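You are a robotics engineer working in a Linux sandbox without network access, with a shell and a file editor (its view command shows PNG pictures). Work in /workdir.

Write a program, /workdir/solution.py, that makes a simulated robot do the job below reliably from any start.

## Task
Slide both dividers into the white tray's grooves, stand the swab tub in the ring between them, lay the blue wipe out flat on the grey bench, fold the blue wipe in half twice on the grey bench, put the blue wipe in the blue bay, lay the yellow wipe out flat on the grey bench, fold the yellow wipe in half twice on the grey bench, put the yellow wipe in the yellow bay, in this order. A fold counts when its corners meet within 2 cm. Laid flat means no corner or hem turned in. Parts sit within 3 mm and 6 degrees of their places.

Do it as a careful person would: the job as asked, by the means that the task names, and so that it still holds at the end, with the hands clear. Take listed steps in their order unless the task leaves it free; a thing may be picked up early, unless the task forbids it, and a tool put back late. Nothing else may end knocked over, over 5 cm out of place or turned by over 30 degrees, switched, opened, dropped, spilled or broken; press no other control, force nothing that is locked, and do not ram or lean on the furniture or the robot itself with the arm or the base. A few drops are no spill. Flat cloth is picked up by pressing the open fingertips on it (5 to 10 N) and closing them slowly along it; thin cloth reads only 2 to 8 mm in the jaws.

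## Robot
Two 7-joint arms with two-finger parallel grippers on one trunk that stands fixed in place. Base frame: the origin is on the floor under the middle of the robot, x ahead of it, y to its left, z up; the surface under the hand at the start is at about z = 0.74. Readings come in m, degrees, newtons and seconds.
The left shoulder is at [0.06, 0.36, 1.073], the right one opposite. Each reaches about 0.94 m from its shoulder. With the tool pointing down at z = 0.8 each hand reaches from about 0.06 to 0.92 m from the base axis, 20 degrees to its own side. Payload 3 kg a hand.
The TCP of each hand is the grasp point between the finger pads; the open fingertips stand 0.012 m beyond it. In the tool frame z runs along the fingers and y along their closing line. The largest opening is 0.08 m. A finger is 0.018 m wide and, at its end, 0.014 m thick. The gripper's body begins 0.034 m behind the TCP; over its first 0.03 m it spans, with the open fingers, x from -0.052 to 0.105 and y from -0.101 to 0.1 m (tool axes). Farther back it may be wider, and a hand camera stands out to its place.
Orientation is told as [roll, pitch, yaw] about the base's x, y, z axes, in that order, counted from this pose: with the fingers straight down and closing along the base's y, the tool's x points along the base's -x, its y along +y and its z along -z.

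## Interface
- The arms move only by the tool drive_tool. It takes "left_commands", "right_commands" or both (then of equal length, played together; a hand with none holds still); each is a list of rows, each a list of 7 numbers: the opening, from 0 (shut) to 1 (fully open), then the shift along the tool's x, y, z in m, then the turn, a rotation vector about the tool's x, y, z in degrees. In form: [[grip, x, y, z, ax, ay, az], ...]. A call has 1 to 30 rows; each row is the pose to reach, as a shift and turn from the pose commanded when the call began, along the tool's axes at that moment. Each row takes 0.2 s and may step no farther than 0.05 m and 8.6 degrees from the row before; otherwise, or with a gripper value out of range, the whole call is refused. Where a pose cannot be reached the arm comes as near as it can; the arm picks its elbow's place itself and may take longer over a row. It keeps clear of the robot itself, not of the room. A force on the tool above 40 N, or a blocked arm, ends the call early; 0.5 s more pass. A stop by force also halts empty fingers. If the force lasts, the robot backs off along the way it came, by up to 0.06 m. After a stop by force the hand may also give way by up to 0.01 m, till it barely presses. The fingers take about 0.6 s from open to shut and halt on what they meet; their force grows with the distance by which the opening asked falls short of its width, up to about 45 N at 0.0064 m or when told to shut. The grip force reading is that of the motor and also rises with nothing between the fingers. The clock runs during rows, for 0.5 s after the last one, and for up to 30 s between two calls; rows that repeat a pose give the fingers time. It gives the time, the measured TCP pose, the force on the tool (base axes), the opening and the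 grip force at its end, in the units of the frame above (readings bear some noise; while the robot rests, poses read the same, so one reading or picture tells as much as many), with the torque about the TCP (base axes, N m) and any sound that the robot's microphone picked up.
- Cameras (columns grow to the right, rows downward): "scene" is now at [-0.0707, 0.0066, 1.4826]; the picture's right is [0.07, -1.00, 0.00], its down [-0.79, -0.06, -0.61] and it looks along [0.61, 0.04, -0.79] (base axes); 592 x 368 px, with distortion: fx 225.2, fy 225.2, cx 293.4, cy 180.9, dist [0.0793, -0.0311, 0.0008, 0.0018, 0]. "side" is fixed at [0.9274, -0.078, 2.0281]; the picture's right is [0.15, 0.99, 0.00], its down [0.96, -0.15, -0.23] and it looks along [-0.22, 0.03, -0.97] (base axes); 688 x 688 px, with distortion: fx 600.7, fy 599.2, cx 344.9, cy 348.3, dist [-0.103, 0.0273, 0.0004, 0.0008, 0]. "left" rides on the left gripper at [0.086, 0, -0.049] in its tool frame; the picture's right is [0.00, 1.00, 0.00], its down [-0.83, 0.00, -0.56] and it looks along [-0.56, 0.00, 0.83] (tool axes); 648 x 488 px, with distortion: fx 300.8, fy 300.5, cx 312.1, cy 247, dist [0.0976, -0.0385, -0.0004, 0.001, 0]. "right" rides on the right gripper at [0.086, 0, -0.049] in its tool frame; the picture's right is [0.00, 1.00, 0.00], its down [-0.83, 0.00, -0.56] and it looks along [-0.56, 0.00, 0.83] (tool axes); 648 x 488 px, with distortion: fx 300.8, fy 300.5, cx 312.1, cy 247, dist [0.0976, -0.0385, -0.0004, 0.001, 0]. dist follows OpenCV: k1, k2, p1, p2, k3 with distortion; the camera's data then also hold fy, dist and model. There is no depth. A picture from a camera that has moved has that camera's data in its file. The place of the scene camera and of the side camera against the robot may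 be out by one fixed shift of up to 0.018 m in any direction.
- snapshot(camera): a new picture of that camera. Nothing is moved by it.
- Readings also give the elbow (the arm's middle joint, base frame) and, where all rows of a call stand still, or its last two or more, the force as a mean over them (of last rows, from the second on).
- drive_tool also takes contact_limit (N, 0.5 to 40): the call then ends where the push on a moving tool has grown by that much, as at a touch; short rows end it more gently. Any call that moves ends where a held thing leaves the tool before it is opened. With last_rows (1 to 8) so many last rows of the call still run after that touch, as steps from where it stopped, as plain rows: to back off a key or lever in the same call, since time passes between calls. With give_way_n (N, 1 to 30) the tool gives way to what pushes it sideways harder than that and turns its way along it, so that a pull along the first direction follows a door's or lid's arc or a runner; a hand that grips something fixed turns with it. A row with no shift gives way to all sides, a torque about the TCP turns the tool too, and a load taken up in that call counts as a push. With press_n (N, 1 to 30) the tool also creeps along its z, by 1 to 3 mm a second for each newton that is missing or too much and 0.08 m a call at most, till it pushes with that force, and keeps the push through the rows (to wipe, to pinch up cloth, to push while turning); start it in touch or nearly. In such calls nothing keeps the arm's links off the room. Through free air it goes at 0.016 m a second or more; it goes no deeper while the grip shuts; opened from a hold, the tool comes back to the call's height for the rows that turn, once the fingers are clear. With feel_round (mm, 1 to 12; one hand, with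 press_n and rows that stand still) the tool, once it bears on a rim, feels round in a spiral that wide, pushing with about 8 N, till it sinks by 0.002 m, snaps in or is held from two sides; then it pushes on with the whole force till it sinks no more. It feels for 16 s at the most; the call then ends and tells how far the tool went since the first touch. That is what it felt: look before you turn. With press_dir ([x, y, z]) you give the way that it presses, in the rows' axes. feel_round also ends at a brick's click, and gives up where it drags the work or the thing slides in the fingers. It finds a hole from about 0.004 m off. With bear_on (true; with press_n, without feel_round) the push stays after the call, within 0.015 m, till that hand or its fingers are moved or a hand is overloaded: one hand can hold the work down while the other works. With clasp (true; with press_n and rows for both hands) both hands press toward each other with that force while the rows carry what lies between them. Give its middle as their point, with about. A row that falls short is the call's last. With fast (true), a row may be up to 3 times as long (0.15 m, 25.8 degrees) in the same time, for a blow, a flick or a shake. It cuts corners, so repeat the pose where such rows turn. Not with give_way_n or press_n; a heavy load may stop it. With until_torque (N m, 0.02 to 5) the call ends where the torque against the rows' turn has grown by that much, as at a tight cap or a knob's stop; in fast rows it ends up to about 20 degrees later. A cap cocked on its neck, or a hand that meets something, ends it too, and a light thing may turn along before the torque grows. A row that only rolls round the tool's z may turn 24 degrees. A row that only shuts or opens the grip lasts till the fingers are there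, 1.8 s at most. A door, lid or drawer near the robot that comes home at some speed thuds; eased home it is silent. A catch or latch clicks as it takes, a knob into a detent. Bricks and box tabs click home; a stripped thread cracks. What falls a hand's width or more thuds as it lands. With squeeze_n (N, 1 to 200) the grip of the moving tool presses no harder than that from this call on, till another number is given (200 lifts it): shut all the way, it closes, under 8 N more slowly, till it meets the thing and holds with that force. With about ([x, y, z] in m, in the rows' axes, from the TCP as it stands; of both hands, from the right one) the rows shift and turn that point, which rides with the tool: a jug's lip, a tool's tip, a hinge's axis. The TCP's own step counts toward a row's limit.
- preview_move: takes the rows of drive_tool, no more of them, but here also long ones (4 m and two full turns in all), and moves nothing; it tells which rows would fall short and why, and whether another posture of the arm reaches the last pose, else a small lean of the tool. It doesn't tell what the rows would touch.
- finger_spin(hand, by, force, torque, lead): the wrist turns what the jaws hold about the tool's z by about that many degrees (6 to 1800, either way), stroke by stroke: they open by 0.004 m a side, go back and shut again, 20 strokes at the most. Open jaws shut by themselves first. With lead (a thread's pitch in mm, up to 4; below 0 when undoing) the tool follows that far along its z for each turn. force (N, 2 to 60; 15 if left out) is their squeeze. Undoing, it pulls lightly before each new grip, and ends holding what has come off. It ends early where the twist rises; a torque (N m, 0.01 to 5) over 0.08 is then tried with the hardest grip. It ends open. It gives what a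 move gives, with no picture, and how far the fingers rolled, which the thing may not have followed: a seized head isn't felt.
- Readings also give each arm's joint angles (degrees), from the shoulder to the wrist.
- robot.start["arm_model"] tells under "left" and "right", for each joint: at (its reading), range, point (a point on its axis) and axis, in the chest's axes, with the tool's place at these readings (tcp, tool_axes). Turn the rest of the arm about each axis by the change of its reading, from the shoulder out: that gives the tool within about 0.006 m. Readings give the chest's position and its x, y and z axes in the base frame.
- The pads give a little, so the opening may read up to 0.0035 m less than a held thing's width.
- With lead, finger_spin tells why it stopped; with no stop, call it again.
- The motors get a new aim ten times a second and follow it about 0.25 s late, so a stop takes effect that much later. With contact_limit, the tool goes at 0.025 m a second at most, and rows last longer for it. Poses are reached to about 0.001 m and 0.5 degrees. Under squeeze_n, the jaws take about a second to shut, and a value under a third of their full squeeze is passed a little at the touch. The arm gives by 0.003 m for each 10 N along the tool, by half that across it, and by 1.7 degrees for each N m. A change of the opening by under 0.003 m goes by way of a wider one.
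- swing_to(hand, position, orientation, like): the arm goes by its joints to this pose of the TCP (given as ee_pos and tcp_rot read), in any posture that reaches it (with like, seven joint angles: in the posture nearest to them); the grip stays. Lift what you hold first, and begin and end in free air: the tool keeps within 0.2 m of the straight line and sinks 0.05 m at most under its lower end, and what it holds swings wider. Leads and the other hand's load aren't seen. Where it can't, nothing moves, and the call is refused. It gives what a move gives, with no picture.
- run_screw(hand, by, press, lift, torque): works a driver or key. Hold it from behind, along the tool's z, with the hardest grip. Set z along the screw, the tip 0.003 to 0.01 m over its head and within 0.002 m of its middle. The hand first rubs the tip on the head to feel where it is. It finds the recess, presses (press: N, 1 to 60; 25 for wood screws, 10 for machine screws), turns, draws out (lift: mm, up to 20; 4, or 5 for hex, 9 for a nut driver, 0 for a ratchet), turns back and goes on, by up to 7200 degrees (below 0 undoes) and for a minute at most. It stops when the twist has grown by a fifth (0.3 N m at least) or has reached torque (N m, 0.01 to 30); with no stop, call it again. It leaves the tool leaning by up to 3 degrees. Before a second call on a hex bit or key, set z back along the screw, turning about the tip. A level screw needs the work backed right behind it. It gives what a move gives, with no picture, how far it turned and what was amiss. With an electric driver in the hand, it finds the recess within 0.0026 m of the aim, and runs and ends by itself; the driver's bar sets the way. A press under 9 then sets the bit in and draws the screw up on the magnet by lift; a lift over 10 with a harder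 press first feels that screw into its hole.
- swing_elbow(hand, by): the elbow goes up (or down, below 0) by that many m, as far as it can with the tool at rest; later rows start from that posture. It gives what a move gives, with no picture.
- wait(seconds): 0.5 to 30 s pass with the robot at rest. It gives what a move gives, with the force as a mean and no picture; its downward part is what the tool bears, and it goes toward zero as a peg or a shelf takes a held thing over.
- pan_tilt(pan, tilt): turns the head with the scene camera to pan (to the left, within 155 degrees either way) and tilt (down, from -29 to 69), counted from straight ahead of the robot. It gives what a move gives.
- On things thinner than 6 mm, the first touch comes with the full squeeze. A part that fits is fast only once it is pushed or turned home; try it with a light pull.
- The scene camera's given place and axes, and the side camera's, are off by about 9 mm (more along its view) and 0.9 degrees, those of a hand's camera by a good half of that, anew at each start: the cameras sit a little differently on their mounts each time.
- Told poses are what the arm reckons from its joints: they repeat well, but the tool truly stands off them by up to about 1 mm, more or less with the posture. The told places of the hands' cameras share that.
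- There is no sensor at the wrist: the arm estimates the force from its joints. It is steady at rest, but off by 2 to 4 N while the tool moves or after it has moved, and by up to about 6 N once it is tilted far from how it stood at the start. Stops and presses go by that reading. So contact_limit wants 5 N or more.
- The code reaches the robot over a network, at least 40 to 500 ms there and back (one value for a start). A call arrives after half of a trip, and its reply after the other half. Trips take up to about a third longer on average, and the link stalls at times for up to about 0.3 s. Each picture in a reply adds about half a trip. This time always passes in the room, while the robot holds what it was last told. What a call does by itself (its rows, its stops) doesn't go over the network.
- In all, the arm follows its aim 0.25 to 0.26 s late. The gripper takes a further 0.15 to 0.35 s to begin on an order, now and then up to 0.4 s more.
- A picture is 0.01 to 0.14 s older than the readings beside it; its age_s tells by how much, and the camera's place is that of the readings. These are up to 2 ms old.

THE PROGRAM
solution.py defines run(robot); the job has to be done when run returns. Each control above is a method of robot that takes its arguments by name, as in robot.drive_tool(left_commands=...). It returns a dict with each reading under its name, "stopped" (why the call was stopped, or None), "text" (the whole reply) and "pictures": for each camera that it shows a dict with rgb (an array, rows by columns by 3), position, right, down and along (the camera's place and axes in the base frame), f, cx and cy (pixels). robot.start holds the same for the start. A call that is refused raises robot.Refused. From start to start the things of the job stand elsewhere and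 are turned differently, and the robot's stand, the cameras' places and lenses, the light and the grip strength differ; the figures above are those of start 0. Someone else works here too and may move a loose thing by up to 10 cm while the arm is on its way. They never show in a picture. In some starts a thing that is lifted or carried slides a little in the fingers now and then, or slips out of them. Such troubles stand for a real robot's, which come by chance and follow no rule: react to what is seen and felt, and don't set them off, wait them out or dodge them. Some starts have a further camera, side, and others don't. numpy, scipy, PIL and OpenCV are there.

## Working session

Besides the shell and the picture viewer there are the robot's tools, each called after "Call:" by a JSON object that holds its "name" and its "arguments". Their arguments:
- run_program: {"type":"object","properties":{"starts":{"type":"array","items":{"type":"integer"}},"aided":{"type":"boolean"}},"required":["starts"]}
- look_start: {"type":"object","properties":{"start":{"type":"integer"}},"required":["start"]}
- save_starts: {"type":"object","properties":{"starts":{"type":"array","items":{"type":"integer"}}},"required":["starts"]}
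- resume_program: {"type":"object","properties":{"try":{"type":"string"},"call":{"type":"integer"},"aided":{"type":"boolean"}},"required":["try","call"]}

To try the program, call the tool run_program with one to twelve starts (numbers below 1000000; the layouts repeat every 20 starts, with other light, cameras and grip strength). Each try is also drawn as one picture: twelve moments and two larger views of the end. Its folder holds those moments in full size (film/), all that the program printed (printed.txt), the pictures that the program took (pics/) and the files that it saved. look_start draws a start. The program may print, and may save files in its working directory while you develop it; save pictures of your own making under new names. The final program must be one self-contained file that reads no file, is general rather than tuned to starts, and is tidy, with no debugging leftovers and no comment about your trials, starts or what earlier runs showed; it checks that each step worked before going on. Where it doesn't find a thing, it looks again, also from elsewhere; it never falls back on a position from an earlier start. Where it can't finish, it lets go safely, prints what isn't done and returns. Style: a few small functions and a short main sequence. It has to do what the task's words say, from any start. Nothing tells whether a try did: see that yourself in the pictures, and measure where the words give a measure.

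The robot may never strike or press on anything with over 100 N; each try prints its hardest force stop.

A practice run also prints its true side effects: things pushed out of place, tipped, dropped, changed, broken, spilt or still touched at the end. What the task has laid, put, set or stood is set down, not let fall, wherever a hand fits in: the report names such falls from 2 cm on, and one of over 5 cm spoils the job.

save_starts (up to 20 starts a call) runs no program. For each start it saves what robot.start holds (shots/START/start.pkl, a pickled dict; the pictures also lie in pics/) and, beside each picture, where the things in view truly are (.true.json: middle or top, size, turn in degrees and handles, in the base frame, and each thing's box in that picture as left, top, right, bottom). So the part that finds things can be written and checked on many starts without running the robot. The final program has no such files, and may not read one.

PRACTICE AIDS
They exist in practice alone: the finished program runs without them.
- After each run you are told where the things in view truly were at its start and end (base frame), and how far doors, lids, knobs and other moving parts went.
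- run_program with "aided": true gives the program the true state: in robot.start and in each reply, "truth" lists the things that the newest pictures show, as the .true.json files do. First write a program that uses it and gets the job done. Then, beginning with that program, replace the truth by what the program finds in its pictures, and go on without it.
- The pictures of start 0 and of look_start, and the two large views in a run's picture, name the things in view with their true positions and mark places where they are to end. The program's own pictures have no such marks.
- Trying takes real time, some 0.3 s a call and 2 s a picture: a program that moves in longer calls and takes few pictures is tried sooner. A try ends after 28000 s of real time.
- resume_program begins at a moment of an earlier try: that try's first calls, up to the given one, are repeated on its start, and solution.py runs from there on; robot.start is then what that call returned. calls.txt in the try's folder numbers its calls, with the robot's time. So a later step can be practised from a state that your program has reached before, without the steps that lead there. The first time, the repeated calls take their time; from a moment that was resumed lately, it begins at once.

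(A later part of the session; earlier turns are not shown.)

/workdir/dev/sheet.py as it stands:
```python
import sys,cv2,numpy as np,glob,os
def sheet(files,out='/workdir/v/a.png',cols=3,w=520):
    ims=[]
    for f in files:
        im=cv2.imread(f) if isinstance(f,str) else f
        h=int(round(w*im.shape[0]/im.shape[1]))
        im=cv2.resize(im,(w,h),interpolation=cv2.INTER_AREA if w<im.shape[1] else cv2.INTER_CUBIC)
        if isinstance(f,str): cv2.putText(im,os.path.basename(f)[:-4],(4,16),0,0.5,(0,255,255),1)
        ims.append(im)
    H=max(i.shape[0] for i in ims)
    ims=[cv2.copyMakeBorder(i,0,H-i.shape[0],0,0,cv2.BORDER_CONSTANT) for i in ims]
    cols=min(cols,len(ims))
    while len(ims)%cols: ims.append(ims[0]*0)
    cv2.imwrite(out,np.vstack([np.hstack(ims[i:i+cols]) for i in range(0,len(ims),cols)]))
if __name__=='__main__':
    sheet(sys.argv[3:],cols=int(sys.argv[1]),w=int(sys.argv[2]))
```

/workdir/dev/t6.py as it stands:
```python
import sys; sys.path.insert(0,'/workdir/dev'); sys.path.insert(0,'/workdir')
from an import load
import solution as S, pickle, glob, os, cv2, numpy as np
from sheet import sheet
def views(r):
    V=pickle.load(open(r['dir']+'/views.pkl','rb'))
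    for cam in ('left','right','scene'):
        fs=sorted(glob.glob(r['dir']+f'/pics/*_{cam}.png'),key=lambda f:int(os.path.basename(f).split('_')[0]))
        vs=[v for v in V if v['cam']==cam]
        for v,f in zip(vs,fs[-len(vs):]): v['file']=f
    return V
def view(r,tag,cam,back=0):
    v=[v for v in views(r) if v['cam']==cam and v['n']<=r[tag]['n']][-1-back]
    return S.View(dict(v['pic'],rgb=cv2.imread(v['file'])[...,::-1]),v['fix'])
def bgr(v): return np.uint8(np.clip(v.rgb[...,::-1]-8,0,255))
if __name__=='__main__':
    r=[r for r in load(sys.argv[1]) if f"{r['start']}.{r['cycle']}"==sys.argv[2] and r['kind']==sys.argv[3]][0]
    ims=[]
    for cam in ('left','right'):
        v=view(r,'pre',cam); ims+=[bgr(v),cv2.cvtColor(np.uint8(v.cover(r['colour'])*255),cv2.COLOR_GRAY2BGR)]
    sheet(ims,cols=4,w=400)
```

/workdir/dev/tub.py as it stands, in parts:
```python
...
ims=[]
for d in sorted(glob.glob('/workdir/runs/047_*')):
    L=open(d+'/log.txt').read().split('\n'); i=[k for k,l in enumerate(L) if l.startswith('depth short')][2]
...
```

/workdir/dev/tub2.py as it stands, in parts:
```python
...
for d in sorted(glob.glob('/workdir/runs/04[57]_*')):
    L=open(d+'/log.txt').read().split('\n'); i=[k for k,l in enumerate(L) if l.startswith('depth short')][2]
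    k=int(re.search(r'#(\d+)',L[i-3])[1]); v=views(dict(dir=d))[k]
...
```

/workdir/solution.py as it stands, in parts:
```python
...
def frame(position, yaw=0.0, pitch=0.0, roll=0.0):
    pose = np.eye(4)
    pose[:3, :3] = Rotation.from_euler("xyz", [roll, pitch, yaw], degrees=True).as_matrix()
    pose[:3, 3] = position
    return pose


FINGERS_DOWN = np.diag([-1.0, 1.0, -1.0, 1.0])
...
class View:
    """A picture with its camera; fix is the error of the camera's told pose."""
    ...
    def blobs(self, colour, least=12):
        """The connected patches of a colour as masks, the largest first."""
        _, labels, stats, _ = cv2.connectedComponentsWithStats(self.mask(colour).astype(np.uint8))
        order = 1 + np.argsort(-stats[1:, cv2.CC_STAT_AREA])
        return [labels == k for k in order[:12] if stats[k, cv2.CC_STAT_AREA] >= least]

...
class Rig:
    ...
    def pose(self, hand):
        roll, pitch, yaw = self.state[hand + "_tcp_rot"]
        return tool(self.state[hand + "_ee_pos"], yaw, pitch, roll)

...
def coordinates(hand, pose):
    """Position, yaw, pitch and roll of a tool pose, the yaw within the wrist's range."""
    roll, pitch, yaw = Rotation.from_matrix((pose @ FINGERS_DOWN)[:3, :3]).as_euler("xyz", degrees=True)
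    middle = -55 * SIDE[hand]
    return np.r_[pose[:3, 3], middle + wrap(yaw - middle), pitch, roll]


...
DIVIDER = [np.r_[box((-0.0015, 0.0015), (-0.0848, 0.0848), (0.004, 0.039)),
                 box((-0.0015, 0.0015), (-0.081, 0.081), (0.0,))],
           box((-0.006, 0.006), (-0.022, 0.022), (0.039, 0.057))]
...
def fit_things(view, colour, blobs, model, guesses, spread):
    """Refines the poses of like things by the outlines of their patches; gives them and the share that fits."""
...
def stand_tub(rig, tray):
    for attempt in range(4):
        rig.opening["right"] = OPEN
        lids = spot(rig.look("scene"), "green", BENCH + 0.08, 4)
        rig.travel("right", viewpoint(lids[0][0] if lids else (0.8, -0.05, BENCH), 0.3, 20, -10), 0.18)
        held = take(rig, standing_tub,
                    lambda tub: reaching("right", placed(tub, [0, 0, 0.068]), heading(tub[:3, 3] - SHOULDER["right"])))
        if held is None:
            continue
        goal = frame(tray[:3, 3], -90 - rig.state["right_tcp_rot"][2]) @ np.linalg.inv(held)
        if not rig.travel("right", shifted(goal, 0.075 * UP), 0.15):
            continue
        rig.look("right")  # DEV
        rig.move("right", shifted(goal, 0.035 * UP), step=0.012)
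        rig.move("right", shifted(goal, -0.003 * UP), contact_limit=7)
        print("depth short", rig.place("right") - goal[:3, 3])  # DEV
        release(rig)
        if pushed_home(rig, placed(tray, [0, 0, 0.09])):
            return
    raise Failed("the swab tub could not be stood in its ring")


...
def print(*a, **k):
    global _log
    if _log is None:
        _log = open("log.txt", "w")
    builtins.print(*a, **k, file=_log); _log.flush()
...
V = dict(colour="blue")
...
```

```bash
cd /workdir/dev && python3 an.py 047 hop bay | cut -c1-210
```

```text
== hop
124.2 depth=22 h=4 w3.6/3.6 d[-6,5,4] e[-7,-18,-15] z[21,6,6] W23 -> d[-23,-11,-3] e[-9,-12,-1] z[17,7,10] W30 top19 [138,137,122,113]
128.0 depth=22 h=4 w2.8/2.8 d[-4,0,-4] e[-2,-28,-3] z[4,1,3] W28 -> d[-1,2,-3] e[8,-12,-4] z[-1,1,0] W21 top22 [124,124,127,119]
153.0 depth=22 h=4 w5.3/5.3 d[8,4,8] e[-15,-23,-17] z[5,1,0] W23 -> d[0,-1,1] e[-7,-6,-6] z[11,7,5] W13 top18 [122,121,127,116]
124.1 depth=22 h=20 w6.4/6.4 d[3,3,5] e[-6,-10,-5] z[4,3,2] W11 -> d[0,-2,1] e[1,-4,-2] z[10,2,0] W11 top14 [124,123,126,122]
126.0 depth=22 h=20 w1.7/1.7 d[-2,1,-3] e[-21,-34,-4] z[4,0,1] W34 -> d[-13,-73,-8] e[-95,-98,2] z[-6,-5,8] W122 top24 [235,238,92,107]
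126.1 depth=22 h=20 w0.0/0.0 d[4,1,6] e[-2,-7,-34] z[0,1,4] W35 -> d[3,1,2] e[-1,-5,-30] z[1,0,2] W31 top20 [127,124,123,148]
127.0 depth=22 h=20 w4.3/4.3 d[7,5,6] e[-10,-17,-18] z[8,9,3] W20 -> d[-1,-1,-2] e[-4,-11,-12] z[11,13,11] W17 top17 [123,120,125,126]
153.1 depth=22 h=20 w5.3/5.3 d[3,3,4] e[-1,-9,-2] z[4,2,2] W10 -> d[1,1,1] e[-1,-1,1] z[10,5,4] W10 top18 [124,124,125,119]
123.1 depth=22 h=42 w4.0/4.0 d[4,6,7] e[-16,-19,-19] z[4,2,0] W21 -> d[2,4,6] e[13,10,6] z[12,7,7] W18 top16 [122,124,125,123]
125.2 depth=22 h=42 w2.7/2.7 d[-12,-4,-16] e[5,-13,-7] z[17,12,9] W21 -> d[-9,-4,-11] e[13,-4,-11] z[11,7,12] W25 top32 [124,114,128,130]
125.2 depth=22 h=42 w4.3/4.2 d[-9,-3,-11] e[13,-4,-12] z[11,7,12] W25 -> d[-6,0,-1] e[3,-7,-19] z[10,6,11] W22 top32 [123,112,129,129]
126.1 depth=22 h=42 w1.7/1.7 d[3,1,5] e[-1,-5,-30] z[1,0,2] W31 -> d[-16,1,4] e[30,-7,-30] z[1,2,2] W64 top30 [123,125,125,147]
131.0 depth=22 h=42 w3.6/3.6 d[-7,0,-2] e[14,-6,-3] z[5,4,2] W22 -> d[-9,1,-1] e[-4,-9,-8] z[17,7,6] W20 top18 [125,123,126,122]
153.2 depth=22 h=42 w4.1/4.1 d[5,-8,4] e[-2,-9,-18] z[9,9,-3] W20 -> d[-2,-10,4] e[-5,-1,-6] z[14,14,-1] W21 top21 [123,123,123,125]
124.2 depth=28 h=4 w4.8/4.8 d[4,-12,10] e[-19,-24,-17] z[-2,0,-9] W27 -> d[-2,-3,4] e[-21,-23,-6] z[10,9,-1] W25 top16 [133,123,121,123]
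124.2 depth=28 h=4 w4.8/4.8 d[-1,-2,5] e[-21,-23,-5] z[10,9,-1] W25 -> d[-1,1,7] e[-21,-21,-6] z[9,7,-1] W22 top17 [133,123,120,123]
125.0 depth=28 h=4 w5.3/5.3 d[4,5,8] e[-13,-15,-19] z[6,2,0] W21 -> d[1,2,5] e[-6,-6,-11] z[11,5,5] W13 top16 [123,123,125,126]
125.1 depth=28 h=4 w6.5/6.5 d[4,4,4] e[-2,-6,-6] z[4,3,2] W8 -> d[4,4,4] e[1,-4,-4] z[8,7,6] W9 top11 [125,124,125,121]
126.0 depth=28 h=4 w6.5/6.5 d[-8,-67,-8] e[-96,-102,2] z[-6,-5,8] W122 -> d[60,54,-8] e[-78,-123,-42] z[-6,-5,4] W134 top26 [126,143,130,176]
127.1 depth=28 h=4 w4.3/4.3 d[3,-1,7] e[-1,-1,-21] z[3,2,7] W23 -> d[-1,-3,7] e[6,7,-14] z[3,1,3] W23 top15 [121,122,125,122]
128.1 depth=28 h=4 w5.3/5.3 d[4,4,4] e[-4,-9,-19] z[2,2,3] W20 -> d[0,0,-1] e[1,1,-5] z[11,9,8] W11 top16 [124,124,124,122]
135.0 depth=28 h=4 w5.0/5.0 d[-2,-3,4] e[-21,-18,-11] z[6,3,1] W22 -> d[-4,-4,3] e[-10,-6,-8] z[7,5,3] W13 top19 [129,123,125,125]
124.0 depth=28 h=20 w4.4/4.4 d[4,4,3] e[-4,-22,-6] z[11,0,3] W22 -> d[1,2,0] e[-6,-11,-6] z[12,7,7] W14 top22 [125,123,123,124]
131.1 depth=28 h=20 w5.2/5.2 d[3,4,8] e[-15,-19,-17] z[3,2,-1] W20 -> d[-1,1,4] e[-14,-16,-13] z[7,5,2] W17 top14 [127,123,124,125]
134.0 depth=28 h=20 w6.0/5.7 d[2,1,2] e[-9,-14,-18] z[6,3,1] W18 -> d[-1,1,4] e[-4,-11,-12] z[12,5,3] W13 top19 [125,123,125,129]
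123.0 depth=28 h=42 w5.8/5.8 d[-3,2,-3] e[-6,-17,-5] z[5,3,2] W17 -> d[-4,1,0] e[4,-5,-3] z[11,5,1] W12 top17 [123,125,126,125]
123.2 depth=28 h=42 w5.4/5.4 d[32,24,41] e[-16,-21,-16] z[13,20,4] W44 -> d[27,21,37] e[-7,-3,-9] z[19,15,0] W39 top21 [121,123,124,125]
124.2 depth=28 h=42 w4.0/4.0 d[8,1,7] e[-25,-45,-20] z[9,0,3] W45 -> d[-8,-16,-5] e[-24,-37,-36] z[14,2,5] W41 top27 [143,118,123,131]
124.2 depth=28 h=42 w4.4/4.4 d[-1,-4,6] e[-25,-41,-36] z[14,2,5] W41 -> d[-11,-13,1] e[-9,-25,-30] z[14,10,9] W31 top24 [140,124,123,124]
124.2 depth=28 h=42 w4.8/4.8 d[-24,-12,-3] e[-6,-11,-1] z[17,7,10] W30 -> d[-25,-16,-4] e[16,13,20] z[20,5,11] W36 top24 [131,135,125,118]
126.0 depth=28 h=42 w3.7/3.7 d[0,-2,-1] e[-20,-25,-23] z[3,3,0] W26 -> d[1,2,4] e[-21,-23,-23] z[9,8,4] W25 top17 [125,123,126,127]
127.2 depth=28 h=42 w4.7/4.7 d[4,-14,5] e[-13,-21,-25] z[16,4,1] W26 -> d[-4,-2,3] e[-11,-9,-11] z[17,6,4] W20 top22 [126,122,124,126]
134.1 depth=28 h=42 w3.9/3.9 d[1,1,3] e[9,4,-18] z[12,4,0] W29 -> d[-3,-2,-1] e[-4,-8,-8] z[14,4,3] W15 top18 [124,123,124,124]
== bay
125.0 depth=22 h=4 w5.3/5.3 d[0,2,4] e[-6,-6,-11] z[11,5,5] W13 -> d[-1,1,6] e[-8,-7,-13] z[11,5,5] W15 top20 [130,134,123,121]
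125.1 depth=22 h=4 w6.1/6.1 d[4,4,4] e[1,-4,-4] z[8,7,6] W9 -> d[11,10,-4] e[18,16,27] z[8,4,4] W27 top23 [132,122,136,118]
134.0 depth=22 h=4 w5.3/5.3 d[-1,2,4] e[-4,-11,-12] z[12,5,3] W13 -> d[-1,3,6] e[-6,-16,-13] z[12,3,2] W16 top25 [124,124,124,128]
124.0 depth=22 h=20 w6.4/6.0 d[1,2,0] e[-6,-11,-6] z[12,7,7] W14 -> d[0,2,4] e[3,1,-1] z[13,6,5] W13 top19 [131,137,122,119]
126.0 depth=22 h=20 w6.1/6.1 d[10,11,13] e[-19,-21,-19] z[9,8,4] W25 -> d[7,8,8] e[-13,-12,-11] z[9,1,0] W17 top21 [113,122,150,139]
127.2 depth=22 h=20 w4.7/4.7 d[-5,-3,1] e[-10,-9,-12] z[17,6,4] W20 -> d[-9,-8,2] e[-2,0,-5] z[14,9,7] W17 top22 [126,125,134,128]
128.1 depth=22 h=20 w6.2/6.2 d[0,0,-1] e[1,1,-5] z[11,9,8] W11 -> d[-1,1,-1] e[-1,-2,-10] z[12,7,8] W13 top20 [131,130,126,127]
123.0 depth=22 h=42 w6.8/6.5 d[-3,1,0] e[4,-5,-3] z[11,5,1] W12 -> d[-4,6,2] e[2,-6,-2] z[19,17,12] W19 top39 [162,150,115,121]
127.0 depth=22 h=42 w5.5/5.5 d[-2,-2,-3] e[-4,-11,-12] z[11,13,11] W17 -> d[9,10,9] e[15,10,9] z[6,5,4] W18 top27 [121,130,133,136]
123.1 depth=28 h=4 w4.3/4.3 d[3,5,7] e[13,9,6] z[12,7,7] W18 -> d[5,6,6] e[2,-1,-2] z[14,6,6] W15 top19 [117,139,136,121]
124.1 depth=28 h=4 w6.8/6.8 d[0,-2,1] e[1,-4,-2] z[10,2,0] W11 -> d[-1,-2,0] e[1,-1,-1] z[8,3,1] W8 top16 [124,123,134,122]
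153.0 depth=28 h=4 w6.4/6.4 d[0,-1,2] e[-7,-6,-6] z[11,7,5] W13 -> d[-8,-8,-5] e[1,3,5] z[11,7,6] W14 top20 [125,135,121,135]
123.2 depth=28 h=20 w5.0/4.7 d[27,21,38] e[-6,-2,-8] z[19,15,0] W39 -> d[21,20,30] e[-5,-6,-26] z[14,9,5] W40 top24 [134,125,119,126]
128.0 depth=28 h=20 w6.2/6.2 d[-1,2,-3] e[9,-12,-4] z[-1,1,0] W21 -> d[0,1,-3] e[7,-9,-4] z[5,0,0] W17 top25 [123,123,143,124]
131.1 depth=28 h=20 w6.0/6.0 d[0,2,5] e[-14,-16,-12] z[7,5,2] W17 -> d[0,1,6] e[-11,-14,-11] z[7,5,3] W15 top18 [134,130,124,122]
127.1 depth=28 h=42 w6.2/6.2 d[1,-1,3] e[6,8,-15] z[3,1,3] W23 -> d[20,19,32] e[4,6,-3] z[7,5,0] W32 top22 [131,132,131,128]
131.0 depth=28 h=42 w5.6/5.6 d[-10,-1,-2] e[-1,-9,-7] z[17,7,6] W20 -> d[-1,2,3] e[-13,-21,-7] z[7,2,1] W21 top27 [138,129,136,129]
134.1 depth=28 h=42 w6.9/6.9 d[-2,-1,0] e[-5,-8,-8] z[14,4,3] W15 -> d[-1,-1,4] e[-13,-13,-9] z[10,4,3] W16 top19 [125,129,136,142]
135.0 depth=28 h=42 w6.1/6.1 d[-4,-3,3] e[-10,-7,-8] z[7,5,3] W13 -> d[11,11,18] e[-1,-6,-16] z[10,5,0] W24 top33 [139,138,116,134]
153.1 depth=28 h=42 w6.9/6.7 d[1,1,1] e[-1,-1,1] z[10,5,4] W10 -> d[21,19,20] e[-13,-12,-14] z[5,1,0] W25 top27 [137,147,134,136]
153.2 depth=28 h=42 w5.5/5.5 d[-4,-10,1] e[-4,2,-7] z[14,14,-1] W21 -> d[-1,-1,3] e[4,2,6] z[11,10,0] W12 top23 [131,125,135,123]
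```

```bash
cd /workdir/dev && cat > div.py <<'EOF'
from t6 import *
from solution import *
import re,builtins
ims=[]
for d in sorted(glob.glob('/workdir/runs/047_*')):
    L=open(d+'/log.txt').read().split('\n'); V=views(dict(dir=d))
    for i in [k for k,l in enumerate(L) if l.startswith('in hand')]:
        k=int(re.search(r'#(\d+)',L[i-2])[1]); v=V[k]
        c=eval(L[i-1][8:L[i-1].rindex(']')+1])[0]; pose=frame(c[:3],*c[3:])
        t=max([t for t in v['truth'] if 'divider' in t['name']],key=lambda t:t['centre'][2])
        vw=S.View(dict(v['pic'],rgb=cv2.imread(v['file'])[...,::-1]),v['fix'])
        o=[]
        for tilt,dz in ((0,0),(10,0),(-10,0),(0,.012),(15,.005)):
            g=pose@frame([0,0,.054+dz],0,tilt)
            (p,),sh=fit_things(vw,'red',vw.blobs('red',1000)[:1],[m-[0,0,.054] for m in DIVIDER],[g],[0.004,0.001,0.008,0.01,0.2,0.02])
            e=np.linalg.inv(pose)@p@frame([0,0,-.054]); o.append(f"{1000*e[0,3]:.1f},{1000*e[2,3]:.1f},{coordinates('right',p@FINGERS_DOWN)[4]:.0f}°,{sh:.1f}")
        builtins.print(d[-3:],int(v['state']['right_tcp_rot'][1]),t.get('tilt'),*o)
        ims.append(v['file'])
sheet(ims[:6],cols=6,w=300)
EOF
python3 div.py
```

```text
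123 0 0 0.0,-0.0,1°,0.7 0.0,-0.0,1°,0.7 0.0,-0.0,1°,0.7 0.0,-0.0,1°,0.7 0.0,-0.0,1°,0.7
123 -4 0 -0.0,-0.0,1°,0.6 -0.0,-0.0,1°,0.6 -0.0,-0.0,1°,0.6 -0.0,-0.0,1°,0.6 -0.0,-0.0,1°,0.6
124 -5 0 -0.0,0.0,0°,0.7 -0.0,0.0,0°,0.7 -0.0,0.0,0°,0.7 -0.0,0.0,0°,0.7 -0.0,0.0,0°,0.7
124 -14 0 -0.0,0.0,1°,0.6 -0.0,0.0,1°,0.6 -0.0,0.0,1°,0.6 -0.0,0.0,1°,0.6 -0.0,0.0,1°,0.6
125 0 0 -0.0,-0.0,-0°,0.8 -0.0,-0.0,-0°,0.8 -0.0,-0.0,-0°,0.8 -0.0,-0.0,-0°,0.8 -0.0,-0.0,-0°,0.8
125 0 0 -0.0,-0.0,1°,0.6 -0.0,-0.0,1°,0.6 -0.0,-0.0,1°,0.6 -0.0,-0.0,1°,0.6 -0.0,-0.0,1°,0.6
126 0 0 -0.0,-0.0,0°,0.7 -0.0,-0.0,0°,0.7 -0.0,-0.0,0°,0.7 -0.0,-0.0,0°,0.7 -0.0,-0.0,0°,0.7
126 0 0 0.0,0.0,1°,0.6 0.0,0.0,1°,0.6 0.0,0.0,1°,0.6 0.0,0.0,1°,0.6 0.0,0.0,1°,0.6
127 0 0 0.0,-0.0,0°,0.7 0.0,-0.0,0°,0.7 0.0,-0.0,0°,0.7 0.0,-0.0,0°,0.7 0.0,-0.0,0°,0.7
127 -5 0 -0.0,0.0,1°,0.6 -0.0,0.0,1°,0.6 -0.0,0.0,1°,0.6 -0.0,0.0,1°,0.6 -0.0,0.0,1°,0.6
128 0 0 0.0,-0.0,-0°,0.7 0.0,-0.0,-0°,0.7 0.0,-0.0,-0°,0.7 0.0,-0.0,-0°,0.7 0.0,-0.0,-0°,0.7
128 -4 0 -0.1,-0.0,1°,0.6 -0.1,-0.0,1°,0.6 -0.1,-0.0,1°,0.6 -0.1,-0.0,1°,0.6 -0.1,-0.0,1°,0.6
129 0 0 0.0,0.0,0°,0.7 0.0,0.0,0°,0.7 0.0,0.0,0°,0.7 0.0,0.0,0°,0.7 0.0,0.0,0°,0.7
129 -9 0 0.0,-0.0,1°,0.7 0.0,-0.0,1°,0.7 0.0,-0.0,1°,0.7 0.0,-0.0,1°,0.7 0.0,-0.0,1°,0.7
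131 0 0 -0.0,-0.0,0°,0.7 -0.0,-0.0,0°,0.7 -0.0,-0.0,0°,0.7 -0.0,-0.0,0°,0.7 -0.0,-0.0,0°,0.7
131 0 0 -0.0,-0.0,1°,0.7 -0.0,-0.0,1°,0.7 -0.0,-0.0,1°,0.7 -0.0,-0.0,1°,0.7 -0.0,-0.0,1°,0.7
134 -5 0 -0.1,0.0,0°,0.7 -0.1,0.0,0°,0.7 -0.1,0.0,0°,0.7 -0.1,0.0,0°,0.7 -0.1,0.0,0°,0.7
134 -20 2 0.0,-0.0,4°,0.6 0.0,-0.0,4°,0.6 0.0,-0.0,4°,0.6 0.0,-0.0,4°,0.6 0.0,-0.0,4°,0.6
135 -5 0 -0.0,-0.0,1°,0.7 -0.0,-0.0,1°,0.7 -0.0,-0.0,1°,0.7 -0.0,-0.0,1°,0.7 -0.0,-0.0,1°,0.7
135 -15 0 0.0,0.1,2°,0.7 0.0,0.1,2°,0.7 0.0,0.1,2°,0.7 0.0,0.1,2°,0.7 0.0,0.1,2°,0.7
140 0 0 -0.0,-0.0,0°,0.7 -0.0,-0.0,0°,0.7 -0.0,-0.0,0°,0.7 -0.0,-0.0,0°,0.7 -0.0,-0.0,0°,0.7
140 -5 0 -0.0,-0.0,1°,0.7 -0.0,-0.0,1°,0.7 -0.0,-0.0,1°,0.7 -0.0,-0.0,1°,0.7 -0.0,-0.0,1°,0.7
153 0 0 -0.0,0.1,0°,0.6 -0.0,0.1,0°,0.6 -0.0,0.1,0°,0.6 -0.0,0.1,0°,0.6 -0.0,0.1,0°,0.6
153 -4 0 -0.0,0.0,1°,0.6 -0.0,0.0,1°,0.6 -0.0,0.0,1°,0.6 -0.0,0.0,1°,0.6 -0.0,0.0,1°,0.6
```

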